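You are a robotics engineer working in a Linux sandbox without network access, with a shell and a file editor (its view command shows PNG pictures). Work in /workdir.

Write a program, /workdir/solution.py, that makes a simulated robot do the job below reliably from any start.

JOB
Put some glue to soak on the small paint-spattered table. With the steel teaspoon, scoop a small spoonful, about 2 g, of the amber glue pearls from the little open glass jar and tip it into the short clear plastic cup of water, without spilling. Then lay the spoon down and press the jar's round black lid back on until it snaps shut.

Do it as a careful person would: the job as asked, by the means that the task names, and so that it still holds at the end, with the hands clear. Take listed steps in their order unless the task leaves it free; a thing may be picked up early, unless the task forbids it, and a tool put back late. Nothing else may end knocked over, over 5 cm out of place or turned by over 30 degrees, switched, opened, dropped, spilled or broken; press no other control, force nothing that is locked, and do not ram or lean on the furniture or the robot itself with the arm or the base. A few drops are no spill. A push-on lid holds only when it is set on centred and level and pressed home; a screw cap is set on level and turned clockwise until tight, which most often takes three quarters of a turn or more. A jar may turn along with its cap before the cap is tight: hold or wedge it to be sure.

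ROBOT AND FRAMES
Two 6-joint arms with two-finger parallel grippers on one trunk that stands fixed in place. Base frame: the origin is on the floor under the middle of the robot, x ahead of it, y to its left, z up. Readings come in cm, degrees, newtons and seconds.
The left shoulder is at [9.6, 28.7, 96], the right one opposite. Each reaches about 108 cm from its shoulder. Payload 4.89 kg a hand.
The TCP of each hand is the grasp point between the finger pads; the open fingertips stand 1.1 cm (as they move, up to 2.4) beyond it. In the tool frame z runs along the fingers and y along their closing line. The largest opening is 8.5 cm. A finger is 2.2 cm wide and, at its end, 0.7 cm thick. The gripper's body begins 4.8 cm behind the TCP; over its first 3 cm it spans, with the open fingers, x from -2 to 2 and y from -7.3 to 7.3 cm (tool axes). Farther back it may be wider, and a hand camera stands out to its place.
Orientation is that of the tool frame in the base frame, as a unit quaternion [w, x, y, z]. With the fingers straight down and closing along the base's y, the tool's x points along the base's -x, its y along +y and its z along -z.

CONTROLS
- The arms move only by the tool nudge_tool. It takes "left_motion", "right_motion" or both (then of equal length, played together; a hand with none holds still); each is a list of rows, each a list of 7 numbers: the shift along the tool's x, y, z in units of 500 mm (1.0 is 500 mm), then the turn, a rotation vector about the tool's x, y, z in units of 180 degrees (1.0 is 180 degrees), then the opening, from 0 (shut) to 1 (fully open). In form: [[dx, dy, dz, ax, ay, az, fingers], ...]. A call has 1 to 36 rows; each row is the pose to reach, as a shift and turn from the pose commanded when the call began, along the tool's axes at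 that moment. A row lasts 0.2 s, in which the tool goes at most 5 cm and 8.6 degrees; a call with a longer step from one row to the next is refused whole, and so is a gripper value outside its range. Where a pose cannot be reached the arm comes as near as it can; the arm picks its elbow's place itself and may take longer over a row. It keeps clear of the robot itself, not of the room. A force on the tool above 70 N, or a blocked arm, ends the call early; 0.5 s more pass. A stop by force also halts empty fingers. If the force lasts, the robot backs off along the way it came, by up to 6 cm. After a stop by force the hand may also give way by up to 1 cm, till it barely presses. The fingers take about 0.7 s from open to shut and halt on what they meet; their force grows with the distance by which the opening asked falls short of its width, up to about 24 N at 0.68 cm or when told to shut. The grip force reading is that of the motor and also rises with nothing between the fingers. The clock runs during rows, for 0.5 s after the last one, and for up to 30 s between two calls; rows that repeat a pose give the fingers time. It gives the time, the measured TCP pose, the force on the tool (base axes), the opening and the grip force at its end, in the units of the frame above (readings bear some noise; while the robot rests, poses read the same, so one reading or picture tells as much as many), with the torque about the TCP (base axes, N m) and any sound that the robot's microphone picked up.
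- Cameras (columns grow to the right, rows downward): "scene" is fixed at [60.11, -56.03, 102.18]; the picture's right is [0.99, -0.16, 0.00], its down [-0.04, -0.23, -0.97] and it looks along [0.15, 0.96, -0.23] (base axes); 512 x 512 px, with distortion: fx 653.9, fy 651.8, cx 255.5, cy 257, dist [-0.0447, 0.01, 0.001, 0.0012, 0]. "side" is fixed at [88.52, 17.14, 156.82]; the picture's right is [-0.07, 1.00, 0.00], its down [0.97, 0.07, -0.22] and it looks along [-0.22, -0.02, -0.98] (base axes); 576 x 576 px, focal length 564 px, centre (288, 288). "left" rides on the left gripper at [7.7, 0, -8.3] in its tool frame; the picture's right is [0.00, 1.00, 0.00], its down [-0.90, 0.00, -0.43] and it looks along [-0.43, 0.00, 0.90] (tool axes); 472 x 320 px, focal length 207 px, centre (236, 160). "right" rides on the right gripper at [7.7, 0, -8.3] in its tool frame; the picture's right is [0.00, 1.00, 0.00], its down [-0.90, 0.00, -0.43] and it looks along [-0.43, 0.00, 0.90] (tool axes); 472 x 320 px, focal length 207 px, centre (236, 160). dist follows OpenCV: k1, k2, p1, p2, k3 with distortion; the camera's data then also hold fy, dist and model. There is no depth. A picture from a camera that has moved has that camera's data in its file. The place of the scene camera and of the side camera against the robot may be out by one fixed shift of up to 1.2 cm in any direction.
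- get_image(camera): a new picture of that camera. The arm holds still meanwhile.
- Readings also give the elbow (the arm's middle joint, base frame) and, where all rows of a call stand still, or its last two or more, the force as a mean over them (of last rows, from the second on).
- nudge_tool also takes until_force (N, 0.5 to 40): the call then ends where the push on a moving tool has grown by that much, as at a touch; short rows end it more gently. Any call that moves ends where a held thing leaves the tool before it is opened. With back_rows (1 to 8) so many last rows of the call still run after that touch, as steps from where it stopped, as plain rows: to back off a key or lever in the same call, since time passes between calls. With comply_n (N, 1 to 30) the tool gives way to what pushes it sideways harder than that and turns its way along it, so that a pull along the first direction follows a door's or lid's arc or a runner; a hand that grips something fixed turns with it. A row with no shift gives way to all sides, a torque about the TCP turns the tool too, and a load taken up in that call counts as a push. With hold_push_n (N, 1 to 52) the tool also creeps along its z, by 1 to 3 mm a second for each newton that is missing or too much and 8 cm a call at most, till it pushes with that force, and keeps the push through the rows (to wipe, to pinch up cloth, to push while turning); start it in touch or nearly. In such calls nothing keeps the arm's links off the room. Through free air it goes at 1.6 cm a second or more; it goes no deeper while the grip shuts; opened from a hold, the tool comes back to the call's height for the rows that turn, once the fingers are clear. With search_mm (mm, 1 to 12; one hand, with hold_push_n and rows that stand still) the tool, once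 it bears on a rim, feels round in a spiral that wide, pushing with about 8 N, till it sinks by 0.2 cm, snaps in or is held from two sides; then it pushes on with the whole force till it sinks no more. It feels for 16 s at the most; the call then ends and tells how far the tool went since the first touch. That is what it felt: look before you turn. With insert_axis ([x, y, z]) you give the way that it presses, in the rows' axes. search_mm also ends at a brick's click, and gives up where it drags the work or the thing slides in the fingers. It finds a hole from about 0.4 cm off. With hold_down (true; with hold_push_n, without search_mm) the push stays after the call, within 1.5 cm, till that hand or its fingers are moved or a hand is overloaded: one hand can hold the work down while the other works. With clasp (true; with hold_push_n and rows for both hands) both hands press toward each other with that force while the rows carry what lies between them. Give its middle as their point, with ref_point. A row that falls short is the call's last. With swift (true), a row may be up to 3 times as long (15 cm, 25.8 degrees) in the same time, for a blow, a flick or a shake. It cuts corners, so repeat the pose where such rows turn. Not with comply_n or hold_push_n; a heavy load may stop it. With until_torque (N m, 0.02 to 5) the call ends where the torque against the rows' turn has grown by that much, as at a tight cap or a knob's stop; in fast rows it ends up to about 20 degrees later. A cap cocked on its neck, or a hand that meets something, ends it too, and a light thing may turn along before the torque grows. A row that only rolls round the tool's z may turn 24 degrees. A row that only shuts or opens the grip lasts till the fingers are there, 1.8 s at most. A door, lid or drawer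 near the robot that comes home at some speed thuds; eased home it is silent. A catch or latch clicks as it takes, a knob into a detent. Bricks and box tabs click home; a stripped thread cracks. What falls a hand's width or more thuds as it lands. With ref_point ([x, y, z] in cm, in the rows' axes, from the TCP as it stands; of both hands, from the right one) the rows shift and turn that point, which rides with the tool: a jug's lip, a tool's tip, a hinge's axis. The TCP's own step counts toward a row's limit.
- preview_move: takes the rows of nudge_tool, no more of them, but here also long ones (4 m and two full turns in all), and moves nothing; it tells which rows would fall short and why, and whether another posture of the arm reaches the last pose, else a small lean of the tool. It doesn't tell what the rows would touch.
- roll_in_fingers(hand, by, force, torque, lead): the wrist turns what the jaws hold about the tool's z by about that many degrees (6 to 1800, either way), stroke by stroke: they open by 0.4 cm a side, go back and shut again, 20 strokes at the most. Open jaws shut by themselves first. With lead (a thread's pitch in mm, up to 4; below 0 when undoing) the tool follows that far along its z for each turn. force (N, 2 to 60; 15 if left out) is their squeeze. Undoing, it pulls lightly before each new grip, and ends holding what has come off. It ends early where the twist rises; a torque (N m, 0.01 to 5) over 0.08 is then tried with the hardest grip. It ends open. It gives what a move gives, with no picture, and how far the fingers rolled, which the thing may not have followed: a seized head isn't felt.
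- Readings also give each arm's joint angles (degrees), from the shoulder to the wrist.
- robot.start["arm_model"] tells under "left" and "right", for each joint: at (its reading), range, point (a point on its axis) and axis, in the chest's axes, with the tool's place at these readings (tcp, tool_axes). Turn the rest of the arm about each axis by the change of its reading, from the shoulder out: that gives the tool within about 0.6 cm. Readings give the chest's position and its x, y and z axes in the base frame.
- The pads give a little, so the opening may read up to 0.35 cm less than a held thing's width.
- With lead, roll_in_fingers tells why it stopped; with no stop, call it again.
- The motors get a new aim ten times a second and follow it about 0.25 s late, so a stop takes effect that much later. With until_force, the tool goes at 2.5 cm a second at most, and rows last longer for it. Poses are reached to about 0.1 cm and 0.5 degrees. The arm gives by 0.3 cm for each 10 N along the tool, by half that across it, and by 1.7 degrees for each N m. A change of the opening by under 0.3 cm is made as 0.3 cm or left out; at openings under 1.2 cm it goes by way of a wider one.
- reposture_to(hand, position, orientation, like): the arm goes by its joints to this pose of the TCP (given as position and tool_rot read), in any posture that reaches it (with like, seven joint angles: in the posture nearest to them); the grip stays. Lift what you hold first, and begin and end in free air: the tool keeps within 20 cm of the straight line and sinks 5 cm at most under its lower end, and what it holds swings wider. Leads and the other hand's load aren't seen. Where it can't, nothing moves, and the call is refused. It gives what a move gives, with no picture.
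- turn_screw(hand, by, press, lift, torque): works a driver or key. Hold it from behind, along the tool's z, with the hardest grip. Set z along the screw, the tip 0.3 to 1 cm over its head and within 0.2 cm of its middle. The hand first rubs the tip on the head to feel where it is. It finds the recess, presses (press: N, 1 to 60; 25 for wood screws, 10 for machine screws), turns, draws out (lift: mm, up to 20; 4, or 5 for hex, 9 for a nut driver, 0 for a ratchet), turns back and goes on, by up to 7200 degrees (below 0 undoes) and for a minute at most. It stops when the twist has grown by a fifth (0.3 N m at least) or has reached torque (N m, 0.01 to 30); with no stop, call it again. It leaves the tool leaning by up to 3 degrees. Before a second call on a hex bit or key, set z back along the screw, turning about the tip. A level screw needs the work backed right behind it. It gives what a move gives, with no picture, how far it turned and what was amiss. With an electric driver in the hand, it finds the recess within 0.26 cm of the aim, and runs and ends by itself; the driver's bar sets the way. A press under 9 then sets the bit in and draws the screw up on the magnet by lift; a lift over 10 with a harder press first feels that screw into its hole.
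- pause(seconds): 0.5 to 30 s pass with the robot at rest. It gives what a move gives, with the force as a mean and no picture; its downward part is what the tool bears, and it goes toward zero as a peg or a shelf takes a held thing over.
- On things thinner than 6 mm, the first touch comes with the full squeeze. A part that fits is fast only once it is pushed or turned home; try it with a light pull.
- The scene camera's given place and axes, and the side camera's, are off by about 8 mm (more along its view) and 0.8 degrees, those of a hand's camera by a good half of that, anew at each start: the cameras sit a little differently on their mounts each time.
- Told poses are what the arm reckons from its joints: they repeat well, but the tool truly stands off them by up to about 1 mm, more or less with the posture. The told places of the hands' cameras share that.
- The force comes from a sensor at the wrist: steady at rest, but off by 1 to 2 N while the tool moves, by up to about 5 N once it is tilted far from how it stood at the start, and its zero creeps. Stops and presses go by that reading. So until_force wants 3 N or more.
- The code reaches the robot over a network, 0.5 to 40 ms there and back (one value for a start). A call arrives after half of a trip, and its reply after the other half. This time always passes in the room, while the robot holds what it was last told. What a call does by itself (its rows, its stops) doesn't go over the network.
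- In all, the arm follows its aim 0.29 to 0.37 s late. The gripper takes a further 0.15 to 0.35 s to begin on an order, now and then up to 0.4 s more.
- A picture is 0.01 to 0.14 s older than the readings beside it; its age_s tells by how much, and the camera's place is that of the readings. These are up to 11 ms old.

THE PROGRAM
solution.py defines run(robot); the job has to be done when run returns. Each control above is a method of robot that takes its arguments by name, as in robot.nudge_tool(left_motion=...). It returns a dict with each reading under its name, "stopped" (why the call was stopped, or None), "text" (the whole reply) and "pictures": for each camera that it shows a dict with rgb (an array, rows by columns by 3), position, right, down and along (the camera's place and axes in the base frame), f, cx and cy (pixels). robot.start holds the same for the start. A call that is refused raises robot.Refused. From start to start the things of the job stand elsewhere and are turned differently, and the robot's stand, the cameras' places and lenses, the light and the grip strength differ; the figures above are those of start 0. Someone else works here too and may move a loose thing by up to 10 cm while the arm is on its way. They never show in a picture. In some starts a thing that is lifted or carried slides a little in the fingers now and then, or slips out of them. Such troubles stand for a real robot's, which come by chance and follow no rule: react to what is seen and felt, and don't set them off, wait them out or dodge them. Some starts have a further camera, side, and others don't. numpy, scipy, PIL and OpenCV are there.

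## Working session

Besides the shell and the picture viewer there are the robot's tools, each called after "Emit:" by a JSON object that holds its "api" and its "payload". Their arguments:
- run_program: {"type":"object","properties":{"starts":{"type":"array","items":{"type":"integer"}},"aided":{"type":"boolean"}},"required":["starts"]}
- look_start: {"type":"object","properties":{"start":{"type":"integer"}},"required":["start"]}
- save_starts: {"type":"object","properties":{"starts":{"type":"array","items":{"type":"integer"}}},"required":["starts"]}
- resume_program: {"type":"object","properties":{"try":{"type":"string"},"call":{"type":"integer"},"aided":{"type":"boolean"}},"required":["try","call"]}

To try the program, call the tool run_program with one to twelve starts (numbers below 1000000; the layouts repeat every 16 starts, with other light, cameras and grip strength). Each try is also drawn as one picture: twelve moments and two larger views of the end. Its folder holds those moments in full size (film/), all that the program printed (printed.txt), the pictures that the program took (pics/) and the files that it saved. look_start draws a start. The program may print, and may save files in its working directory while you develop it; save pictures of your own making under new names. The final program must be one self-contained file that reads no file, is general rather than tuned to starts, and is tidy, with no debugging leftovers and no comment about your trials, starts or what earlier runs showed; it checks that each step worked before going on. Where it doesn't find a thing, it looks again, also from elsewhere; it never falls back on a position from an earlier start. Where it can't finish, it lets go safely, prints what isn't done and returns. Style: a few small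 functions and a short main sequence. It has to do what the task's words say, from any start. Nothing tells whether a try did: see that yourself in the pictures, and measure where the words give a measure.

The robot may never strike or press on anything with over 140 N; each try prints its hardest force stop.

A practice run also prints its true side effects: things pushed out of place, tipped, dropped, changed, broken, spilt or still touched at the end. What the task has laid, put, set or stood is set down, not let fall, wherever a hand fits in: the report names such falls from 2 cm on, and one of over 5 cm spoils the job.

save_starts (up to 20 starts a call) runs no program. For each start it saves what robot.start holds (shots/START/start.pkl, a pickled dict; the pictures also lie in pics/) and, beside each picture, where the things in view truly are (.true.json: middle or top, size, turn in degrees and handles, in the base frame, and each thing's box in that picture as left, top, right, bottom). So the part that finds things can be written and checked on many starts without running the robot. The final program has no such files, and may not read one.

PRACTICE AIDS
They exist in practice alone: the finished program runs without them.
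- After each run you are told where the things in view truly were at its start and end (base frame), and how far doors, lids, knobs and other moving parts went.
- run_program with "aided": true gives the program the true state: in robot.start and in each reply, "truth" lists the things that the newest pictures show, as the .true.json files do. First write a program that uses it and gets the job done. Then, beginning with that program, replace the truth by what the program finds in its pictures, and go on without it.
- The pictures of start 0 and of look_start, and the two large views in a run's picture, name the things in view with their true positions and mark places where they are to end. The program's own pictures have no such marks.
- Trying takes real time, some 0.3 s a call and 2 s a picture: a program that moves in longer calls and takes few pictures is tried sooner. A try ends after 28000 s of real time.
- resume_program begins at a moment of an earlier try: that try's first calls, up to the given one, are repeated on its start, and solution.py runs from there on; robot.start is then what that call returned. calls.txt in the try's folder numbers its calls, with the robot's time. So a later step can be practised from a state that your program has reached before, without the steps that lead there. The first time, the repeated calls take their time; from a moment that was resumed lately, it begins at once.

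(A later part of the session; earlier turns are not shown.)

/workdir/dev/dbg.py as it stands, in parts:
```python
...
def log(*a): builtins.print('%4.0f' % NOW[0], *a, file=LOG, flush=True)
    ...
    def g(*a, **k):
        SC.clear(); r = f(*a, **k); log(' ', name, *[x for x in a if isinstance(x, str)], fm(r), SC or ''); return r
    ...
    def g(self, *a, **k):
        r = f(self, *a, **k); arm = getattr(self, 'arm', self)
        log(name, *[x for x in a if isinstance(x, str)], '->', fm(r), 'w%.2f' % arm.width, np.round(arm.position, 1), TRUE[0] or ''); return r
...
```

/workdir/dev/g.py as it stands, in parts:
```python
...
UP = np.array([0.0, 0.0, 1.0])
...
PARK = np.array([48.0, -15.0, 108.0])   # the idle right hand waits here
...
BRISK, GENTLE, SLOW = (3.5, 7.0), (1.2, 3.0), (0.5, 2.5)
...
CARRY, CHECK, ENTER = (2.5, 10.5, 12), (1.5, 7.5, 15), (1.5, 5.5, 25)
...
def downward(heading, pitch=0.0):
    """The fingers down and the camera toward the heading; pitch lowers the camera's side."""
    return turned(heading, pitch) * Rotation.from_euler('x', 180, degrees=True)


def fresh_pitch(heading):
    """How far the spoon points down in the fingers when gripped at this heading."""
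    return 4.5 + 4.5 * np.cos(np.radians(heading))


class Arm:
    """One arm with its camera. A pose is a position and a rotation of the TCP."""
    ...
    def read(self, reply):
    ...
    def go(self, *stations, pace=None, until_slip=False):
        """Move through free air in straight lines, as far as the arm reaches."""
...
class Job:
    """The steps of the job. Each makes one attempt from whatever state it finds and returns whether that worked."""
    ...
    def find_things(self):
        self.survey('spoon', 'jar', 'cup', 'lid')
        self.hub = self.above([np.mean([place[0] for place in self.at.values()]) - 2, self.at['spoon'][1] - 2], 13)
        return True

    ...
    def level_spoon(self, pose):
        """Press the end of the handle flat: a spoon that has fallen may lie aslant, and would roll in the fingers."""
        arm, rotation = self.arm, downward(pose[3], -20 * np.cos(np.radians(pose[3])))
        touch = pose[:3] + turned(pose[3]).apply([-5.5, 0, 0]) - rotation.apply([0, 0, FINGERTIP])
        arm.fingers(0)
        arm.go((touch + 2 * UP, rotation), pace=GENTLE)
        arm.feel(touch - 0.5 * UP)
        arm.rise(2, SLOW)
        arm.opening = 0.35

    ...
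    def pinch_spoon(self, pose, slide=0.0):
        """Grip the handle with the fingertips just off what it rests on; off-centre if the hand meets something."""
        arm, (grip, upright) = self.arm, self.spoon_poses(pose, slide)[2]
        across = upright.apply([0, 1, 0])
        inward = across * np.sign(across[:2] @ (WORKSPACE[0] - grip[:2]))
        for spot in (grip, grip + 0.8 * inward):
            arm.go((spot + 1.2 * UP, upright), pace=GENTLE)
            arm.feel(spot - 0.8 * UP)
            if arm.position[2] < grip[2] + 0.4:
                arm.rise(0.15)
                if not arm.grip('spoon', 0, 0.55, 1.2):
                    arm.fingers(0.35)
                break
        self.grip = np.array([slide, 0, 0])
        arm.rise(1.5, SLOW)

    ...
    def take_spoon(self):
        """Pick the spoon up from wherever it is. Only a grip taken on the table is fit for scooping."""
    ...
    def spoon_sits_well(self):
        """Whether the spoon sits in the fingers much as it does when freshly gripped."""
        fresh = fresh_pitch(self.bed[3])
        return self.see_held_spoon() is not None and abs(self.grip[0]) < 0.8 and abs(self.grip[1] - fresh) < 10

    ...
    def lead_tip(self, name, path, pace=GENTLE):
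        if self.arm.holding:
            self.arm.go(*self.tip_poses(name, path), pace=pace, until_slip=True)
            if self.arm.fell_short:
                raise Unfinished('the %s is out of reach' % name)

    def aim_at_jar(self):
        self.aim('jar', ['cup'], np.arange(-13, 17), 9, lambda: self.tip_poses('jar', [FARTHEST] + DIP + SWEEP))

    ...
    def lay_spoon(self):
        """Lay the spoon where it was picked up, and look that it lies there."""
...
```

```bash
cd /workdir && cp dev/f.py solution.py; cat runs/056_start109/log.txt
```

```text
 396   find_spoon [ 86.41  41.73  66.29 349.04   0.     0.  ] [0.78, 0.59, 0.43]
 396   find_round jar [72.83 23.53] [0.44]
 396   find_round cup [77.62 10.63] [1.39]
 396   find_round lid [87.92 19.29] [0.52]
 420   refind_spoon [ 86.45  41.77  66.29 347.61   0.     0.  ] [0.89]
 421   refind_spoon [ 86.46  41.83  66.29 346.69   0.     0.  ] [0.75]
 427 feel -> True w0.00 [80.3 43.2 69.3] TRUE [86.2, 41.6, 67.0] yaw -13.0 tilt 13 mid [4.98 0.26 4.16]
 429 level_spoon -> None w0.00 [80.3 43.2 71.2] TRUE [86.2, 41.6, 67.0] yaw -13.0 tilt 13 mid [4.33 0.27 6.01]
 430   refind_spoon [ 86.42  41.8   66.29 347.49   0.     0.  ] [0.87]
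 431   refind_spoon [ 86.48  41.88  66.29 345.94   0.     0.  ] [0.68]
 435 feel -> True w3.01 [84.4 42.4 68.8] TRUE [86.2, 41.6, 67.0] yaw -13.0 tilt 13 mid [1.59 0.33 2.12]
 438 grip spoon -> False w0.32 [84.4 42.4 69. ] TRUE [86.2, 41.7, 67.3] yaw -24.0 tilt 88 mid [1.66 0.25 2.04]
 451 take_spoon -> None w3.01 [79.2 39.7 79. ] TRUE [85.8, 40.8, 67.0] yaw -33.0 tilt 18 mid [-6.69  0.07 12.04]
 451 taken None
 475   find_spoon [ 85.89  40.95  66.29 325.32   0.     0.  ] [0.69, 0.59, 0.5]
 489   refind_spoon [ 85.96  40.92  66.29 325.75   0.     0.  ] [0.96]
 490   refind_spoon [ 85.99  40.86  66.29 326.13   0.     0.  ] [0.83]
```

View /workdir/runs/056_start109/film.png

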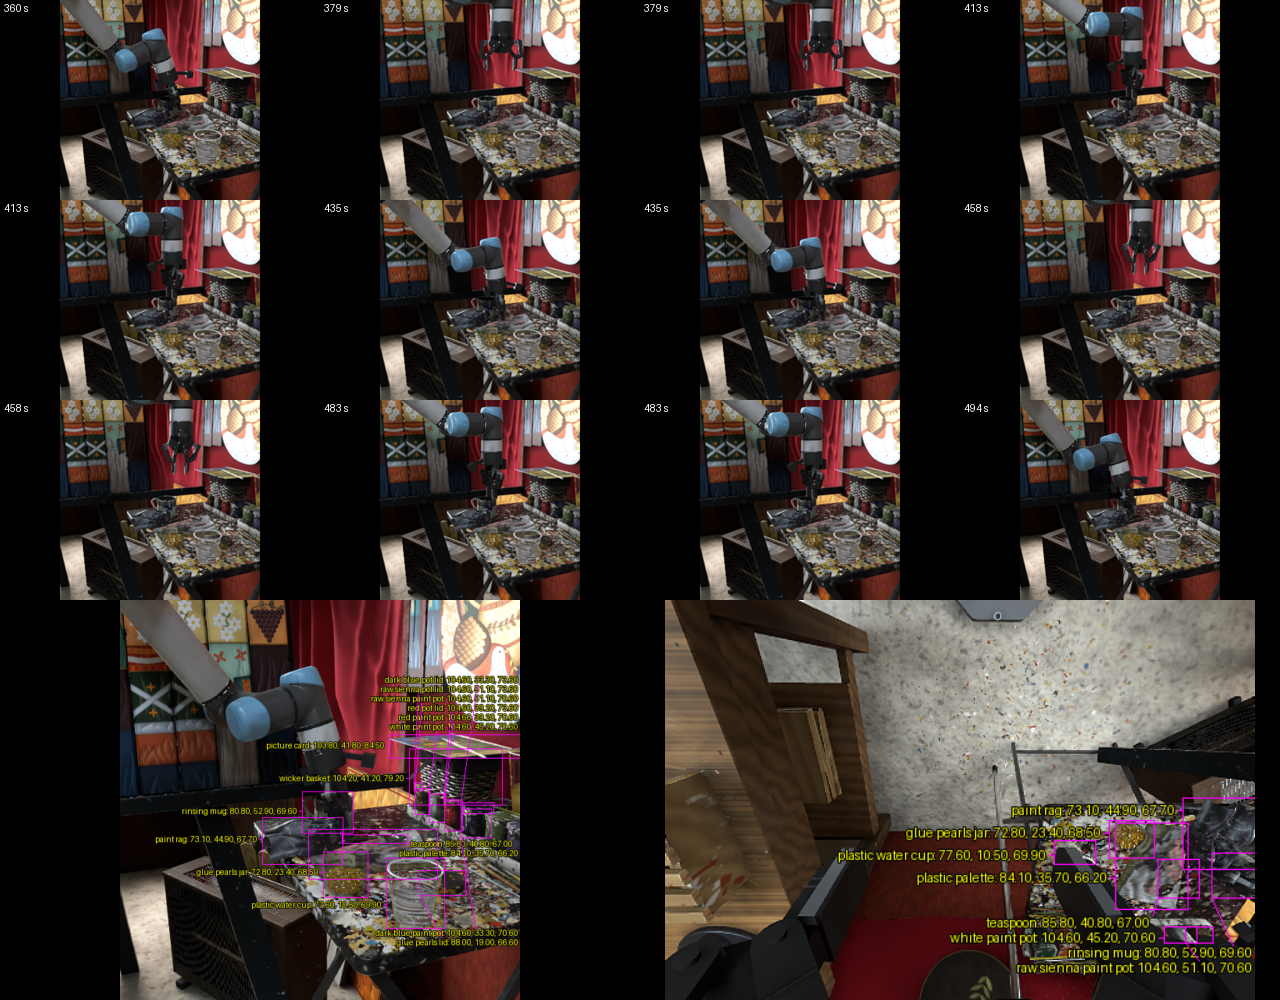

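```bash
cd /workdir && python - <<'E'
s=open('dev/g.py').read()
s=s.replace("arm.go((touch + 2 * UP, rotation), pace=GENTLE)","arm.go((touch + 5 * UP, rotation), pace=GENTLE)")
s=s.replace("arm.go((spot + 1.2 * UP, upright), pace=GENTLE)","arm.go((spot + 4 * UP, upright), pace=GENTLE)")
open('dev/g.py','w').write(s)
E
diff dev/f.py dev/g.py; cat dev/e24.py; echo ----; cat dev/e23.py | head -50
cat > dev/e26.py <<'E'

def run(robot):
    job = Job(robot); arm = job.arm
    job.find_things()
    job.bed = np.array([88.7, 40.4, 66.3, 350, 0, 0.])
    for k in range(8):
        ok = job.take_spoon(); log('taken', ok)
        if ok: break
    log('sits', job.spoon_sits_well(), job.grip)
    job.lay_spoon()
E
cat dev/g.py dev/dbg.py dev/e26.py > solution.py
```

```text
568c568
<         arm.go((touch + 2 * UP, rotation), pace=GENTLE)
---
>         arm.go((touch + 5 * UP, rotation), pace=GENTLE)
596c596
<         """Grip the handle with the fingertips just off what it rests on."""
---
>         """Grip the handle with the fingertips just off what it rests on; off-centre if the hand meets something."""
598,603c598,607
<         arm.go((grip + 1.2 * UP, upright), pace=GENTLE)
<         arm.feel(grip - 0.8 * UP)
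<         if arm.position[2] < grip[2] + 0.4:
<             arm.rise(0.15)
<             if not arm.grip('spoon', 0, 0.55, 1.2):
<                 arm.fingers(0.35)
---
>         across = upright.apply([0, 1, 0])
>         inward = across * np.sign(across[:2] @ (WORKSPACE[0] - grip[:2]))
>         for spot in (grip, grip + 0.8 * inward):
>             arm.go((spot + 4 * UP, upright), pace=GENTLE)
>             arm.feel(spot - 0.8 * UP)
>             if arm.position[2] < grip[2] + 0.4:
>                 arm.rise(0.15)
>                 if not arm.grip('spoon', 0, 0.55, 1.2):
>                     arm.fingers(0.35)
>                 break

_lead = Job.lead_tip; _see = Job.see_held_spoon; DONE = []
def drop(arm):
    DONE.append(1); arm.fingers(0.3); arm.rise(4); arm.fingers(0); log('LET GO', PLAN, arm.width)
def _lt(self, name, path, pace=GENTLE):
    k = PLAN
    hit = (k < 3 and path is POUR) or (k == 3 and path[-1] == SWEEP[-1])
    if hit and not DONE and self.arm.holding:
        self.arm.go(*self.tip_poses(name, path[:2 * k + 1] if k < 3 else path[:3]), pace=pace)
        return drop(self.arm)
    _lead(self, name, path, pace)
def _se(self):
    if PLAN == 4 and not DONE and 'cup' in self.heading: drop(self.arm)
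    if PLAN == 5 and not DONE and self.loaded: drop(self.arm)
    return _see(self)
Job.lead_tip = _lt; Job.see_held_spoon = _se
_run2 = run
def run(robot):
    global PLAN
    PLAN = int(abs(robot.start['left_position'][0] * 100 + robot.start['left_position'][1] * 100)) % 6
    PLAN = [4, 0, 4, 3, 1, 5][PLAN]
    log('PLAN', PLAN)
    _run2(robot)
----

def run(robot):
    globals()['print'] = lambda *a: (log(*a), builtins.print(*a))
    job = Job(robot); arm = job.arm
    job.survey('jar', 'cup', 'lid')
    job.bed = np.array(BED); job.hub = job.above([np.mean([BED[0]] + [p[0] for p in job.at.values()]) - 2, BED[1] - 2], 13)
    for _ in range(5):
        if job.lay_spoon(): break
```

Emit:
{"api": "resume_program", "payload": {"try": "054_start109", "call": 236, "aided": true}}

```text
start 109: the program ran to its end; ended at 495 s after 67 calls; force stops 0; side effects: none; picture: runs/057_start109/film.png
truly, at the start (base frame, cm): teaspoon middle [88.8, 40.4, 67.1], turned -9.0 degrees; glue pearls jar middle [72.8, 23.4, 68.5], turned 175.0 degrees; plastic water cup middle [77.6, 10.5, 69.9], turned -102.0 degrees; square-headed lily slat middle [55.6, 65.9, 98.2], turned 0.0 degrees; coppered lily slat middle [47.4, 65.9, 97.9], turned 0.0 degrees; pale lily slat middle [64.1, 65.9, 98.1], turned 0.0 degrees; water lily slat middle [39.5, 65.9, 97.9], turned 0.0 degrees; grape slat middle [72.9, 65.9, 98.0], turned 0.0 degrees; laurel slat middle [31.8, 65.8, 97.6], turned 0.0 degrees; paint rag middle [73.3, 45.6, 67.9], its own corners [[65.0, 44.1, 65.7], [78.7, 41.1, 66.4], [81.0, 46.0, 66.4], [68.0, 49.4, 66.1]], 36% lying open; silvered olive slat middle [24.0, 65.8, 97.5], turned 0.0 degrees; rinsing mug middle [81.0, 52.4, 69.6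], turned 135.0 degrees; plastic palette middle [84.3, 37.0, 66.2], turned -90.0 degrees; bead string middle [19.7, 61.9, 65.7]
truly, at the end (base frame, cm): teaspoon middle [88.5, 40.1, 67.1], turned -13.0 degrees; glue pearls jar middle [72.8, 23.4, 68.5], turned 175.0 degrees; plastic water cup middle [77.6, 10.5, 69.9], turned -102.0 degrees; paint rag middle [72.5, 45.3, 67.6], its own corners [[63.5, 39.8, 65.0], [77.9, 41.4, 66.6], [81.2, 46.2, 66.3], [68.0, 49.4, 66.1]], 44% lying open; plastic palette middle [84.4, 36.5, 66.2], turned -90.0 degrees; rinsing mug middle [80.9, 52.6, 69.6], turned 135.0 degrees; fine brush middle [103.0, 37.3, 84.9], turned 77.0 degrees; picture card middle [103.8, 41.8, 84.5], turned -90.0 degrees; glue pearls lid middle [88.0, 19.0, 66.6], turned -90.0 degrees; wicker basket middle [104.2, 41.2, 79.2], turned -88.0 degrees; red pot lid middle [104.6, 39.2, 73.6], turned -89.0 degrees; dark blue pot lid middle [104.6, 33.3, 73.6], turned -92.0 degrees; red paint pot middle [104.6, 39.2, 70.6], turned -89.0 degrees; white paint pot middle [104.6, 45.2, 70.6], turned -91.0 degrees; dark blue paint pot middle [104.6, 33.3, 70.6], turned -92.0 degrees; raw sienna pot lid middle [104.6, 51.1, 73.6], turned -88.0 degrees
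```

```bash
cd /workdir && cat runs/057_start109/log.txt
cat > dev/e27.py <<'E'

_feel = Arm.feel; FORCE = [0]
def _f(self, position, *a, **k):
    if FORCE[0]:
        FORCE[0] = 0; return True
    return _feel(self, position, *a, **k)
Arm.feel = _f
_pinch = Job.pinch_spoon
def _p(self, *a):
    FORCE[0] = 1; _pinch(self, *a)
Job.pinch_spoon = _p
def run(robot):
    job = Job(robot); arm = job.arm
    Arm(robot, 'right').go((PARK, downward(180)))
    job.find_things()
    log('taken', job.take_spoon())
    if arm.holding:
        job.aim_at_jar(); job.lead_tip('jar', [CARRY], BRISK)
        log('sits', job.spoon_sits_well(), job.grip, fresh_pitch(job.bed[3]))
        job.lay_spoon()
E
cat dev/g.py dev/dbg.py dev/e27.py > solution.py
```

```text
 396   find_spoon [ 86.34  41.75  66.3  349.35   0.     0.  ] [0.78, 0.6, 0.44]
 396   find_round jar [72.84 23.54] [0.41]
 396   find_round cup [77.62 10.63] [1.39]
 396   find_round lid [87.93 19.28] [0.51]
 420   refind_spoon [ 86.39  41.74  66.3  347.75   0.     0.  ] [0.87]
 422   refind_spoon [ 86.42  41.87  66.3  345.75   0.     0.  ] [0.68]
 430 feel -> True w0.00 [80.3 43.4 69.6] TRUE [86.2, 41.6, 67.0] yaw -13.0 tilt 13 mid [4.94 0.3  4.45]
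 431 level_spoon -> None w0.00 [80.4 43.4 71.5] TRUE [86.2, 41.6, 67.0] yaw -13.0 tilt 13 mid [4.28 0.32 6.29]
 433   refind_spoon [ 86.45  41.78  66.3  347.45   0.     0.  ] [0.91]
 434   refind_spoon [ 86.45  41.83  66.3  346.9    0.     0.  ] [0.69]
 439 feel -> True w3.01 [84.3 42.3 69.6] TRUE [86.2, 41.6, 67.0] yaw -13.0 tilt 13 mid [1.58 0.24 2.91]
 444 feel -> True w3.01 [84.1 41.6 68.8] TRUE [86.3, 41.6, 67.0] yaw -13.0 tilt 13 mid [ 1.79 -0.54  2.15]
 447 grip spoon -> True w0.77 [84.2 41.5 69. ] TRUE [86.1, 41.1, 67.0] yaw -15.0 tilt 12 mid [ 1.66 -0.02  2.25]
 458 take_spoon -> True w0.77 [79.1 39.8 79. ] TRUE [77.5, 39.6, 76.7] yaw -174.0 tilt 18 mid [1.65 0.03 2.28]
 458 taken True
 462   find_grip [ 1.000e-02  1.285e+01 -2.720e+00] [1.24]
 462   grams_in_bowl 0.0 
 462 sits True [ 7.64880239e-03  1.28519259e+01 -2.72228839e+00]
 462 take_spoon -> True w0.77 [79.2 39.8 79. ] TRUE [77.5, 39.6, 76.8] yaw -174.0 tilt 18 mid [1.67 0.08 2.22]
 476   find_grip [-0.08 12.07 -0.85] [1.27]
 476   grams_in_bowl 0.0 
 482 feel -> True w0.77 [86.6 40.7 69.2] TRUE [88.6, 40.3, 67.2] yaw -13.0 tilt 19 mid [1.74 0.07 2.29]
 488   refind_spoon [ 88.71  40.23  66.3  345.02   0.     0.  ] [1.16]
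 495 lay_spoon -> True w3.01 [79.2 39.8 79. ] TRUE [88.5, 40.1, 67.1] yaw -13.0 tilt 6 mid [-9.2  -1.17 11.95]
```

Emit:
{"api": "run_program", "payload": {"starts": [1,4,6,9,10,11,13,15], "aided": true}}

```text
start 1: the program ran to its end; ended at 91 s after 58 calls; force stops 0; side effects: none; picture: runs/058_start1/film.png
truly, at the start (base frame, cm): teaspoon middle [82.7, 31.0, 67.1], turned -176.0 degrees; glue pearls jar middle [75.0, 22.0, 68.5], turned -90.0 degrees; plastic water cup middle [76.4, 12.1, 69.9], turned -113.0 degrees; pale lily slat middle [64.1, 65.9, 98.1], turned 0.0 degrees; paint rag middle [73.3, 45.6, 67.9], its own corners [[65.0, 44.1, 65.7], [78.7, 41.1, 66.4], [81.0, 46.0, 66.4], [68.0, 49.4, 66.1]], 36% lying open; square-headed lily slat middle [55.6, 65.9, 98.2], turned 0.0 degrees; grape slat middle [72.9, 65.9, 98.0], turned 0.0 degrees; coppered lily slat middle [47.5, 65.9, 97.9], turned 0.0 degrees; rinsing mug middle [81.0, 52.4, 69.6], turned 135.0 degrees; plastic palette middle [84.3, 37.0, 66.2], turned -90.0 degrees; fine brush middle [103.0, 37.3, 84.9], turned 77.0 degrees; picture card middle [103.8, 41.8, 84.5], turned -90.0 degrees; glue pearls lid middle [88.0, 19.0, 66.6], turned -90.0 degrees; wicker basket middle [104.2, 41.1, 79.2], turned -88.0 degrees
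truly, at the end (base frame, cm): teaspoon middle [82.8, 31.4, 67.1], turned 180.0 degrees; glue pearls jar middle [75.0, 22.0, 68.5], turned -90.0 degrees; plastic water cup middle [76.4, 12.1, 69.9], turned -113.0 degrees; plastic palette middle [84.4, 36.9, 66.2], turned -90.0 degrees; glue pearls lid middle [88.0, 19.0, 66.6], turned -90.0 degrees; paint rag middle [73.3, 45.6, 67.9], its own corners [[65.0, 44.0, 65.7], [78.7, 41.1, 66.4], [81.0, 46.0, 66.4], [68.0, 49.4, 66.1]], 36% lying open; fine brush middle [95.9, 17.7, 66.2], turned 94.0 degrees; rinsing mug middle [81.0, 52.4, 69.6], turned 135.0 degrees; fine brush middle [103.0, 37.3, 84.9], turned 77.0 degrees; fine brush middle [97.8, 15.4, 66.4], turned 87.0 degrees; green earth pot lid middle [104.6, 25.6, 73.6], turned -88.0 degrees; dark blue pot lid middle [104.6, 33.3, 73.6], turned -92.0 degrees; green earth paint pot middle [104.6, 25.6, 70.6], turned -88.0 degrees; dark blue paint pot middle [104.6, 33.3, 70.6], turned -92.0 degrees; fine brush middle [99.3, 14.9, 66.3], turned 87.0 degrees; violet pot lid middle [104.6, 19.7, 73.6], turned -91.0 degrees

start 4: the program ran to its end; ended at 111 s after 62 calls; force stops 0; side effects: none; picture: runs/058_start4/film.png
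truly, at the start (base frame, cm): teaspoon middle [78.8, 36.0, 67.0], turned 18.0 degrees; glue pearls jar middle [71.7, 22.8, 68.5], turned 72.0 degrees; plastic water cup middle [73.4, 12.7, 69.9], turned -173.0 degrees; square-headed lily slat middle [55.6, 65.9, 98.2], turned 0.0 degrees; coppered lily slat middle [47.5, 65.9, 97.9], turned 0.0 degrees; pale lily slat middle [64.1, 65.9, 98.1], turned 0.0 degrees; water lily slat middle [39.5, 65.9, 97.9], turned 0.0 degrees; grape slat middle [72.9, 65.9, 98.0], turned 0.0 degrees; paint rag middle [73.3, 45.6, 67.9], its own corners [[65.0, 44.1, 65.7], [78.7, 41.1, 66.4], [81.0, 46.0, 66.4], [68.0, 49.4, 66.1]], 36% lying open; laurel slat middle [31.8, 65.8, 97.6], turned 0.0 degrees; rinsing mug middle [81.0, 52.4, 69.6], turned 135.0 degrees; silvered olive slat middle [24.0, 65.8, 97.5], turned 0.0 degrees; plastic palette middle [84.3, 37.0, 66.2], turned -90.0 degrees; hook chain middle [21.9, 62.2, 68.5], turned to 0.0 degrees (shut -70.0, open 70.0); olive slat middle [16.3, 65.8, 97.5], turned 0.0 degrees
truly, at the end (base frame, cm): teaspoon middle [78.3, 36.8, 67.0], turned 41.0 degrees; glue pearls jar middle [71.7, 22.8, 68.5], turned 72.0 degrees; plastic water cup middle [73.4, 12.7, 69.9], turned -173.0 degrees; plastic palette middle [84.4, 36.9, 66.2], turned -90.0 degrees; paint rag middle [73.3, 45.6, 67.9], its own corners [[65.0, 44.0, 65.7], [78.7, 41.1, 66.4], [81.0, 46.0, 66.4], [68.0, 49.4, 66.1]], 36% lying open; rinsing mug middle [81.0, 52.4, 69.6], turned 135.0 degrees; glue pearls lid middle [88.0, 19.0, 66.6], turned -90.0 degrees; fine brush middle [95.9, 17.7, 66.2], turned 94.0 degrees; picture card middle [103.8, 41.8, 84.5], turned -90.0 degrees; wicker basket middle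 [104.2, 41.1, 79.2], turned -88.0 degrees; dark blue paint pot middle [104.6, 33.3, 70.6], turned -92.0 degrees; green earth pot lid middle [104.6, 25.6, 73.6], turned -88.0 degrees; green earth paint pot middle [104.6, 25.6, 70.6], turned -88.0 degrees; fine brush middle [97.8, 15.4, 66.4], turned 87.0 degrees; violet pot lid middle [104.6, 19.7, 73.6], turned -91.0 degrees; fine brush middle [99.3, 14.9, 66.3], turned 87.0 degrees
truly, parts that move: hook chain turns from -70 (shut) to 70 (open) degrees: 0 at the start, 0 to 0 on the way, 0 at the end

start 6: the program ran to its end; ended at 77 s after 43 calls; force stops 0; side effects: none; picture: runs/058_start6/film.png
truly, at the start (base frame, cm): teaspoon middle [75.6, 31.9, 67.1], turned 1.0 degrees; glue pearls jar middle [72.0, 21.3, 68.5], turned 1.0 degrees; plastic water cup middle [65.8, 10.2, 69.9], turned 55.0 degrees; square-headed lily slat middle [50.6, 65.9, 98.2], turned 0.0 degrees; pale lily slat middle [59.1, 65.9, 98.1], turned 0.0 degrees; coppered lily slat middle [42.5, 65.9, 97.9], turned 0.0 degrees; grape slat middle [67.9, 65.9, 98.0], turned 0.0 degrees; water lily slat middle [34.5, 65.9, 97.9], turned 0.0 degrees; paint rag middle [68.3, 45.6, 67.9], its own corners [[60.0, 44.1, 65.7], [73.7, 41.1, 66.4], [76.0, 46.0, 66.4], [63.0, 49.4, 66.1]], 36% lying open; rinsing mug middle [76.0, 52.4, 69.6], turned 135.0 degrees; plastic palette middle [79.3, 37.0, 66.2], turned -90.0 degrees; chrome maulstick middle [88.0, -1.2, 59.1], turned -90.0 degrees; dark green pot lid middle [99.6, 7.8, 73.6], turned -92.0 degrees; glue pearls lid middle [83.0, 19.0, 66.6], turned -90.0 degrees; round painted panel middle [108.0, -11.6, 82.0], turned -90.0 degrees
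truly, at the end (base frame, cm): teaspoon middle [75.4, 32.5, 67.1], turned 16.0 degrees; glue pearls jar middle [72.0, 21.3, 68.5], turned 1.0 degrees; plastic water cup middle [65.8, 10.2, 69.9], turned 55.0 degrees; plastic palette middle [79.4, 37.1, 66.2], turned -90.0 degrees; paint rag middle [68.3, 45.6, 67.9], its own corners [[60.0, 44.0, 65.7], [73.7, 41.3, 66.4], [76.0, 46.0, 66.4], [63.0, 49.4, 66.1]], 35% lying open; glue pearls lid middle [83.0, 19.0, 66.6], turned -90.0 degrees; rinsing mug middle [76.0, 52.4, 69.6], turned 135.0 degrees; fine brush middle [90.9, 17.7, 66.2], turned 94.0 degrees; fine brush middle [98.0, 37.3, 84.9], turned 77.0 degrees; fine brush middle [92.8, 15.4, 66.4], turned 87.0 degrees; dark blue pot lid middle [99.6, 33.3, 73.6], turned -92.0 degrees; green earth pot lid middle [99.6, 25.6, 73.6], turned -88.0 degrees; dark blue paint pot middle [99.6, 33.3, 70.6], turned -92.0 degrees; green earth paint pot middle [99.6, 25.6, 70.6], turned -88.0 degrees; red pot lid middle [99.6, 39.2, 73.6], turned -89.0 degrees; fine brush middle [94.3, 14.9, 66.3], turned 87.0 degrees

start 9: the program ran to its end; ended at 68 s after 36 calls; force stops 0; side effects: none; picture: runs/058_start9/film.png
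truly, at the start (base frame, cm): teaspoon middle [88.1, 32.9, 67.1], turned -132.0 degrees; glue pearls jar middle [75.0, 22.0, 68.5], turned -90.0 degrees; plastic water cup middle [75.7, 11.1, 69.9], turned -141.0 degrees; square-headed lily slat middle [55.6, 65.9, 98.2], turned 0.0 degrees; pale lily slat middle [64.1, 65.9, 98.1], turned 0.0 degrees; coppered lily slat middle [47.5, 65.9, 97.9], turned 0.0 degrees; grape slat middle [72.9, 65.9, 98.0], turned 0.0 degrees; paint rag middle [73.3, 45.6, 67.9], its own corners [[65.0, 44.1, 65.7], [78.7, 41.1, 66.4], [81.0, 46.0, 66.4], [68.0, 49.4, 66.1]], 36% lying open; water lily slat middle [39.5, 65.9, 97.9], turned 0.0 degrees; rinsing mug middle [81.0, 52.4, 69.6], turned 135.0 degrees; plastic palette middle [84.3, 37.0, 66.2], turned -90.0 degrees
truly, at the end (base frame, cm): teaspoon middle [88.2, 32.9, 67.2], turned -112.0 degrees; glue pearls jar middle [75.0, 22.0, 68.5], turned -90.0 degrees; plastic water cup middle [75.7, 11.1, 69.9], turned -141.0 degrees; plastic palette middle [84.7, 36.5, 66.2], turned -88.0 degrees; glue pearls lid middle [88.0, 19.0, 66.6], turned -90.0 degrees; paint rag middle [73.3, 45.4, 67.9], its own corners [[65.0, 43.7, 65.7], [78.7, 40.8, 66.3], [81.0, 46.0, 66.4], [68.0, 49.4, 66.1]], 37% lying open; rinsing mug middle [81.0, 52.4, 69.6], turned 135.0 degrees; fine brush middle [95.9, 17.7, 66.2], turned 94.0 degrees; fine brush middle [103.0, 37.3, 84.9], turned 77.0 degrees; dark blue pot lid middle [104.6, 33.3, 73.6], turned -92.0 degrees; green earth pot lid middle [104.6, 25.6, 73.6], turned -88.0 degrees; dark blue paint pot middle [104.6, 33.3, 70.6], turned -92.0 degrees; fine brush middle [97.8, 15.4, 66.4], turned 87.0 degrees; green earth paint pot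 middle [104.6, 25.6, 70.6], turned -88.0 degrees; picture card middle [103.8, 41.8, 84.5], turned -90.0 degrees; wicker basket middle [104.2, 41.1, 79.2], turned -88.0 degrees

start 10: the program ran to its end; ended at 102 s after 58 calls; force stops 0; side effects: none; picture: runs/058_start10/film.png
truly, at the start (base frame, cm): teaspoon middle [80.5, 37.1, 67.1], turned 99.0 degrees; glue pearls jar middle [70.0, 22.0, 68.5], turned -90.0 degrees; plastic water cup middle [72.6, 11.6, 69.9], turned -32.0 degrees; square-headed lily slat middle [50.6, 65.9, 98.2], turned 0.0 degrees; pale lily slat middle [59.1, 65.9, 98.1], turned 0.0 degrees; coppered lily slat middle [42.5, 65.9, 97.9], turned 0.0 degrees; grape slat middle [67.9, 65.9, 98.0], turned 0.0 degrees; paint rag middle [68.3, 45.6, 67.9], its own corners [[60.0, 44.1, 65.7], [73.7, 41.1, 66.4], [76.0, 46.0, 66.4], [63.0, 49.4, 66.1]], 36% lying open; rinsing mug middle [76.0, 52.4, 69.6], turned 135.0 degrees; plastic palette middle [79.3, 37.0, 66.2], turned -90.0 degrees; fine brush middle [98.0, 37.3, 84.9], turned 77.0 degrees
truly, at the end (base frame, cm): teaspoon middle [80.4, 37.0, 67.1], turned 102.0 degrees; glue pearls jar middle [70.0, 22.0, 68.5], turned -90.0 degrees; plastic water cup middle [72.6, 11.6, 69.9], turned -32.0 degrees; plastic palette middle [79.4, 37.0, 66.2], turned -90.0 degrees; paint rag middle [68.3, 45.6, 67.9], its own corners [[60.0, 44.0, 65.7], [73.7, 41.1, 66.4], [76.0, 46.0, 66.4], [63.0, 49.4, 66.1]], 36% lying open; rinsing mug middle [76.0, 52.4, 69.6], turned 135.0 degrees; glue pearls lid middle [83.0, 19.0, 66.6], turned -90.0 degrees; fine brush middle [98.0, 37.3, 84.9], turned 77.0 degrees; dark blue pot lid middle [99.6, 33.3,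 73.6], turned -92.0 degrees; picture card middle [98.8, 41.8, 84.5], turned -90.0 degrees; red pot lid middle [99.6, 39.2, 73.6], turned -89.0 degrees; wicker basket middle [99.2, 41.1, 79.2], turned -88.0 degrees; dark blue paint pot middle [99.6, 33.3, 70.6], turned -92.0 degrees; red paint pot middle [99.6, 39.2, 70.6], turned -89.0 degrees; fine brush middle [90.9, 17.7, 66.2], turned 94.0 degrees; green earth pot lid middle [99.6, 25.6, 73.6], turned -88.0 degrees

start 11: the program ran to its end; ended at 115 s after 68 calls; force stops 0; side effects: none; picture: runs/058_start11/film.png
truly, at the start (base frame, cm): teaspoon middle [94.4, 38.7, 67.1], turned -13.0 degrees; glue pearls jar middle [90.0, 9.7, 68.5], turned 21.0 degrees; plastic water cup middle [76.1, 12.7, 69.9], turned 4.0 degrees; square-headed lily slat middle [60.6, 65.9, 98.2], turned 0.0 degrees; pale lily slat middle [69.1, 65.9, 98.1], turned 0.0 degrees; coppered lily slat middle [52.5, 65.9, 97.9], turned 0.0 degrees; grape slat middle [77.9, 65.9, 98.0], turned 0.0 degrees; water lily slat middle [44.5, 65.9, 97.9], turned 0.0 degrees; laurel slat middle [36.8, 65.8, 97.6], turned 0.0 degrees; paint rag middle [78.3, 45.6, 67.9], its own corners [[70.0, 44.1, 65.7], [83.7, 41.1, 66.4], [86.0, 46.0, 66.4], [73.0, 49.4, 66.1]], 36% lying open; silvered olive slat middle [29.0, 65.8, 97.5], turned 0.0 degrees; rinsing mug middle [86.0, 52.4, 69.6], turned 135.0 degrees; plastic palette middle [89.3, 37.0, 66.2], turned -90.0 degrees
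truly, at the end (base frame, cm): teaspoon middle [94.3, 38.9, 67.1], turned -11.0 degrees; glue pearls jar middle [90.0, 9.7, 68.5], turned 21.0 degrees; plastic water cup middle [76.1, 12.7, 69.9], turned 4.0 degrees; plastic palette middle [89.4, 36.9, 66.2], turned -90.0 degrees; paint rag middle [78.3, 45.6, 67.9], its own corners [[70.0, 44.0, 65.7], [83.7, 41.1, 66.4], [86.0, 46.0, 66.4], [73.0, 49.4, 66.1]], 36% lying open; rinsing mug middle [86.0, 52.4, 69.6], turned 135.0 degrees; fine brush middle [108.0, 37.3, 84.9], turned 77.0 degrees; glue pearls lid middle [93.0, 19.0, 66.6], turned -90.0 degrees; picture card middle [108.8, 41.8, 84.5], turned -90.0 degrees; dark blue pot lid middle [109.6, 33.3, 73.6], turned -92.0 degrees; wicker basket middle [109.2, 41.1, 79.2], turned -88.0 degrees; red paint pot middle [109.6, 39.2, 70.6], turned -89.0 degrees; dark blue paint pot middle [109.6, 33.3, 70.6], turned -92.0 degrees; green earth pot lid middle [109.6, 25.6, 73.6], turned -88.0 degrees; white paint pot middle [109.6, 45.2, 70.6], turned -91.0 degrees; fine brush middle [100.9, 17.7, 66.2], turned 94.0 degrees

start 13: the program ran to its end; ended at 102 s after 50 calls; force stops 0; side effects: none; picture: runs/058_start13/film.png
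truly, at the start (base frame, cm): teaspoon middle [88.8, 40.4, 67.1], turned -9.0 degrees; glue pearls jar middle [72.8, 23.4, 68.5], turned 175.0 degrees; plastic water cup middle [77.6, 10.5, 69.9], turned -102.0 degrees; coppered lily slat middle [47.5, 65.9, 97.9], turned 0.0 degrees; square-headed lily slat middle [55.6, 65.9, 98.2], turned 0.0 degrees; water lily slat middle [39.5, 65.9, 97.9], turned 0.0 degrees; pale lily slat middle [64.1, 65.9, 98.1], turned 0.0 degrees; laurel slat middle [31.8, 65.8, 97.6], turned 0.0 degrees; silvered olive slat middle [24.0, 65.8, 97.5], turned 0.0 degrees; grape slat middle [72.9, 65.9, 98.0], turned 0.0 degrees; paint rag middle [73.3, 45.6, 67.9], its own corners [[65.0, 44.1, 65.7], [78.7, 41.1, 66.4], [81.0, 46.0, 66.4], [68.0, 49.4, 66.1]], 36% lying open; olive slat middle [16.3, 65.8, 97.5], turned 0.0 degrees; glue pearls lid middle [88.0, 19.0, 66.6], turned -90.0 degrees
truly, at the end (base frame, cm): teaspoon middle [89.0, 41.1, 67.1], turned 11.0 degrees; glue pearls jar middle [72.8, 23.4, 68.5], turned 175.0 degrees; plastic water cup middle [77.6, 10.5, 69.9], turned -102.0 degrees; plastic palette middle [84.5, 36.7, 66.2], turned -90.0 degrees; paint rag middle [73.3, 45.5, 67.9], its own corners [[65.1, 44.0, 65.7], [78.7, 40.9, 66.4], [81.0, 46.0, 66.4], [68.0, 49.4, 66.1]], 36% lying open; rinsing mug middle [81.0, 52.4, 69.6], turned 135.0 degrees; fine brush middle [103.0, 37.3, 84.9], turned 77.0 degrees; glue pearls lid middle [88.0, 19.0, 66.6], turned -90.0 degrees; picture card middle [103.8, 41.8, 84.5], turned -90.0 degrees; wicker basket middle [104.2, 41.1, 79.2], turned -88.0 degrees; dark blue pot lid middle [104.6, 33.3, 73.6], turned -92.0 degrees; red paint pot middle [104.6, 39.2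, 70.6], turned -89.0 degrees; dark blue paint pot middle [104.6, 33.3, 70.6], turned -92.0 degrees; white paint pot middle [104.6, 45.2, 70.6], turned -91.0 degrees; green earth pot lid middle [104.6, 25.6, 73.6], turned -88.0 degrees; fine brush middle [95.9, 17.7, 66.2], turned 94.0 degrees

start 15: the program ran to its end; ended at 103 s after 58 calls; force stops 0; side effects: none; picture: runs/058_start15/film.png
truly, at the start (base frame, cm): teaspoon middle [89.4, 41.7, 67.2], turned -68.0 degrees; glue pearls jar middle [76.4, 24.7, 68.5], turned -157.0 degrees; plastic water cup middle [71.3, 14.1, 69.9], turned 169.0 degrees; square-headed lily slat middle [55.6, 70.9, 98.2], turned 0.0 degrees; coppered lily slat middle [47.5, 70.9, 97.9], turned 0.0 degrees; pale lily slat middle [64.1, 70.9, 98.1], turned 0.0 degrees; water lily slat middle [39.5, 70.9, 97.9], turned 0.0 degrees; grape slat middle [72.9, 70.9, 98.0], turned 0.0 degrees; laurel slat middle [31.8, 70.8, 97.6], turned 0.0 degrees; silvered olive slat middle [24.0, 70.8, 97.5], turned 0.0 degrees; paint rag middle [73.4, 50.6, 67.9], its own corners [[65.0, 49.1, 65.7], [78.7, 46.1, 66.4], [81.0, 51.0, 66.4], [68.0, 54.4, 66.1]], 36% lying open; olive slat middle [16.3, 70.8, 97.5], turned 0.0 degrees; rinsing mug middle [81.0, 57.4, 69.6], turned 135.0 degrees
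truly, at the end (base frame, cm): teaspoon middle [89.5, 41.7, 67.2], turned -65.0 degrees; glue pearls jar middle [76.4, 24.7, 68.5], turned -157.0 degrees; plastic water cup middle [71.3, 14.1, 69.9], turned 169.0 degrees; plastic palette middle [84.3, 41.9, 66.2], turned -90.0 degrees; paint rag middle [73.4, 50.6, 67.9], its own corners [[65.0, 49.1, 65.7], [78.7, 46.1, 66.4], [81.0, 51.0, 66.4], [68.0, 54.4, 66.1]], 36% lying open; rinsing mug middle [81.0, 57.4, 69.6], turned 135.0 degrees; glue pearls lid middle [88.0, 24.0, 66.6], turned -90.0 degrees; fine brush middle [103.0, 42.3, 84.9], turned 77.0 degrees; dark blue pot lid middle [104.6, 38.3, 73.6], turned -92.0 degrees; picture card middle [103.8, 46.8, 84.5], turned -90.0 degrees; wicker basket middle [104.2, 46.1, 79.2], turned -88.0 degrees; fine brush middle [95.9, 22.7, 66.2], turned 94.0 degrees; dark blue paint pot middle [104.6, 38.3, 70.6], turned -92.0 degrees; red paint pot middle [104.6, 44.2, 70.6], turned -89.0 degrees; green earth pot lid middle [104.6, 30.6, 73.6], turned -88.0 degrees; green earth paint pot middle [104.6, 30.6, 70.6], turned -88.0 degrees
```

```bash
cd /workdir && cp dev/f.py solution.py; for n in 1 4 6 9 10 11 13 15; do echo "== $n"; grep -E "grip|taken|sits|SLIP|feel" runs/058_start$n/log.txt | cut -c1-150; done
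```

```text
== 1
  52 feel -> True w3.00 [84.8 30.2 68.8] TRUE [82.7, 31.0, 67.1] yaw -176.0 tilt 1 mid [2.07 0.87 1.67]
  56 grip spoon -> True w0.76 [84.8 30.2 68.9] TRUE [82.7, 30.3, 67.1] yaw -180.0 tilt 17 mid [2.1  0.18 1.77]
  62 taken True
  68   find_grip [-0.01 -4.53 -1.49] [0.93]
  68 sits True [-0.01115732 -4.53122486 -1.48936036] 0.007961828508056712
  76   find_grip [ 0.04 -0.08 -1.88] [0.95]
  82 feel -> True w0.76 [84.9 31.  68.9] TRUE [82.8, 31.0, 67.1] yaw -180.0 tilt 19 mid [2.09 0.13 1.77]
== 4
  59 feel -> True w2.92 [77.1 34.3 68.7] TRUE [78.8, 36.0, 67.0] yaw 18.0 tilt 1 mid [ 1.86 -1.    2.04]
  62 grip spoon -> True w0.78 [77.1 34.3 68.8] TRUE [79.1, 35.1, 67.1] yaw 23.0 tilt 22 mid [ 1.81 -0.05  2.06]
  73 taken True
  78   find_grip [0.08 9.33 2.52] [1.3]
  78 sits True [0.07966819 9.32516771 2.52285156] 8.739823128497818
  92   find_grip [-0.13 11.41  1.91] [1.02]
  97 feel -> True w0.30 [76.9 35.2 68.8] TRUE [78.7, 36.1, 67.5] yaw 29.0 tilt 91 mid [ 1.81 -0.27  1.57]
== 6
  60 feel -> True w2.97 [73.4 31.4 68.8] TRUE [75.6, 31.9, 67.1] yaw 1.0 tilt 1 mid [ 1.88 -0.76  2.04]
  63 grip spoon -> False w0.28 [73.3 31.4 69. ] TRUE [75.5, 31.5, 67.5] yaw 4.0 tilt 91 mid [ 1.88 -0.34  1.81]
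  77 taken None
== 9
  54 feel -> True w3.03 [89.1 35.  68.9] TRUE [88.2, 32.9, 67.1] yaw -132.0 tilt 1 mid [ 2.09 -0.73  1.83]
  58 grip spoon -> False w0.27 [89. 35. 69.] TRUE [87.7, 33.2, 67.6] yaw -122.0 tilt 89 mid [ 2.14 -0.26  1.42]
  68 taken None
== 10
  56 feel -> True w2.97 [81.6 35.1 68.9] TRUE [80.5, 37.1, 67.1] yaw 99.0 tilt 1 mid [ 2.   -0.79  1.91]
  59 grip spoon -> True w0.77 [81.6 35.1 69. ] TRUE [81.2, 37.2, 67.1] yaw 102.0 tilt 18 mid [ 2.02 -0.09  2.01]
  68 taken True
  73   find_grip [-0.04  4.68  2.29] [1.78]
  73 sits True [-0.03826263  4.67630371  2.29161346] 3.793744446589336
  84   find_grip [0.05 2.59 1.78] [1.17]
  91 feel -> True w0.77 [80.8 34.9 69. ] TRUE [80.4, 37.0, 67.1] yaw 102.0 tilt 19 mid [ 2.   -0.04  2.03]
== 11
  59 feel -> True w3.00 [92.2 38.5 68.9] TRUE [94.4, 38.7, 67.1] yaw -13.0 tilt 1 mid [ 1.76 -0.72  2.14]
  62 grip spoon -> True w0.76 [92.3 38.5 69.1] TRUE [94.3, 38.1, 67.2] yaw -10.0 tilt 20 mid [ 1.72 -0.07  2.21]
  73 taken True
  80   find_grip [ 0.08 10.93  2.02] [1.36]
  80 sits True [ 0.083417   10.92589251  2.02201762] 8.87990914726565
  96   find_grip [-0.09 12.82  2.54] [1.36]
 101 feel -> True w0.76 [92.4 39.3 69.1] TRUE [94.5, 38.9, 67.2] yaw -10.0 tilt 21 mid [ 1.75 -0.08  2.23]
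== 13
  58 feel -> True w2.96 [86.6 40.2 68.8] TRUE [88.8, 40.4, 67.1] yaw -9.0 tilt 1 mid [ 1.86 -0.61  2.06]
  61 grip spoon -> True w0.74 [86.6 40.2 69. ] TRUE [88.7, 39.9, 67.2] yaw -7.0 tilt 18 mid [ 1.81 -0.1   2.1 ]
  72 taken True
  74 sits False [0. 0. 0.] 8.931132489866346
  89 feel -> True w0.27 [86.8 40.9 68.9] TRUE [89.0, 40.8, 67.6] yaw 0.0 tilt 92 mid [ 1.99 -0.27  1.64]
== 15
  55 feel -> True w3.00 [87.8 43.2 68.9] TRUE [89.4, 41.7, 67.1] yaw -68.0 tilt 1 mid [ 1.81 -0.92  1.99]
  59 grip spoon -> True w0.75 [87.8 43.2 69.1] TRUE [88.7, 41.4, 67.2] yaw -64.0 tilt 19 mid [ 1.83 -0.12  2.07]
  68 taken True
  74   find_grip [0.06 2.84 1.52] [1.12]
  74 sits True [0.06207615 2.84066446 1.52050073] 6.225879285122083
  85   find_grip [-0.03  7.72  1.78] [1.49]
  92 feel -> True w0.75 [88.6 43.6 69. ] TRUE [89.5, 41.7, 67.2] yaw -65.0 tilt 18 mid [ 1.88 -0.1   2.05]
```

```bash
cd /workdir && python - <<'E'
s=open('dev/f.py').read()
a="arm.go((touch + 2 * UP, rotation), pace=GENTLE)"; b="arm.go((grip + 1.2 * UP, upright), pace=GENTLE)"
assert s.count(a)==1 and s.count(b)==1
s=s.replace(a,"arm.go((touch + 5 * UP, rotation), pace=GENTLE)").replace(b,"arm.go((grip + 4 * UP, upright), pace=GENTLE)")
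open('dev/g.py','w').write(s)
E
diff dev/f.py dev/g.py; sed -i 's/range(8)/range(12)/' dev/e26.py; cat dev/g.py dev/dbg.py dev/e26.py > solution.py
```

```text
568c568
<         arm.go((touch + 2 * UP, rotation), pace=GENTLE)
---
>         arm.go((touch + 5 * UP, rotation), pace=GENTLE)
598c598
<         arm.go((grip + 1.2 * UP, upright), pace=GENTLE)
---
>         arm.go((grip + 4 * UP, upright), pace=GENTLE)
```

Emit:
{"api": "resume_program", "payload": {"try": "054_start109", "call": 236, "aided": true}}

```text
start 109: the program ran to its end; ended at 634 s after 153 calls; force stops 0; side effects: none; picture: runs/059_start109/film.png
truly, at the start (base frame, cm): teaspoon middle [88.8, 40.4, 67.1], turned -9.0 degrees; glue pearls jar middle [72.8, 23.4, 68.5], turned 175.0 degrees; plastic water cup middle [77.6, 10.5, 69.9], turned -102.0 degrees; square-headed lily slat middle [55.6, 65.9, 98.2], turned 0.0 degrees; coppered lily slat middle [47.4, 65.9, 97.9], turned 0.0 degrees; pale lily slat middle [64.1, 65.9, 98.1], turned 0.0 degrees; water lily slat middle [39.5, 65.9, 97.9], turned 0.0 degrees; grape slat middle [72.9, 65.9, 98.0], turned 0.0 degrees; laurel slat middle [31.8, 65.8, 97.6], turned 0.0 degrees; paint rag middle [73.3, 45.6, 67.9], its own corners [[65.0, 44.1, 65.7], [78.7, 41.1, 66.4], [81.0, 46.0, 66.4], [68.0, 49.4, 66.1]], 36% lying open; silvered olive slat middle [24.0, 65.8, 97.5], turned 0.0 degrees; rinsing mug middle [81.0, 52.4, 69.6], turned 135.0 degrees; plastic palette middle [84.3, 37.0, 66.2], turned -90.0 degrees; bead string middle [19.7, 61.9, 65.7]
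truly, at the end (base frame, cm): teaspoon middle [88.5, 40.4, 67.1], turned -10.0 degrees; glue pearls jar middle [72.8, 23.4, 68.5], turned 175.0 degrees; plastic water cup middle [77.6, 10.5, 69.9], turned -102.0 degrees; paint rag middle [73.0, 45.2, 67.6], its own corners [[64.4, 40.0, 65.5], [78.7, 39.6, 66.4], [81.0, 46.0, 66.6], [67.6, 49.0, 66.1]], 46% lying open; plastic palette middle [84.3, 36.3, 66.2], turned -91.0 degrees; rinsing mug middle [80.8, 53.0, 69.6], turned 136.0 degrees; fine brush middle [103.0, 37.3, 84.9], turned 77.0 degrees; picture card middle [103.8, 41.8, 84.5], turned -90.0 degrees; glue pearls lid middle [88.0, 19.0, 66.6], turned -90.0 degrees; wicker basket middle [104.2, 41.2, 79.2], turned -88.0 degrees; red pot lid middle [104.6, 39.2, 73.6], turned -89.0 degrees; dark blue pot lid middle [104.6, 33.3, 73.6], turned -92.0 degrees; red paint pot middle [104.6, 39.2, 70.6], turned -89.0 degrees; white paint pot middle [104.6, 45.2, 70.6], turned -91.0 degrees; dark blue paint pot middle [104.6, 33.3, 70.6], turned -92.0 degrees; raw sienna pot lid middle [104.6, 51.1, 73.6], turned -88.0 degrees
```

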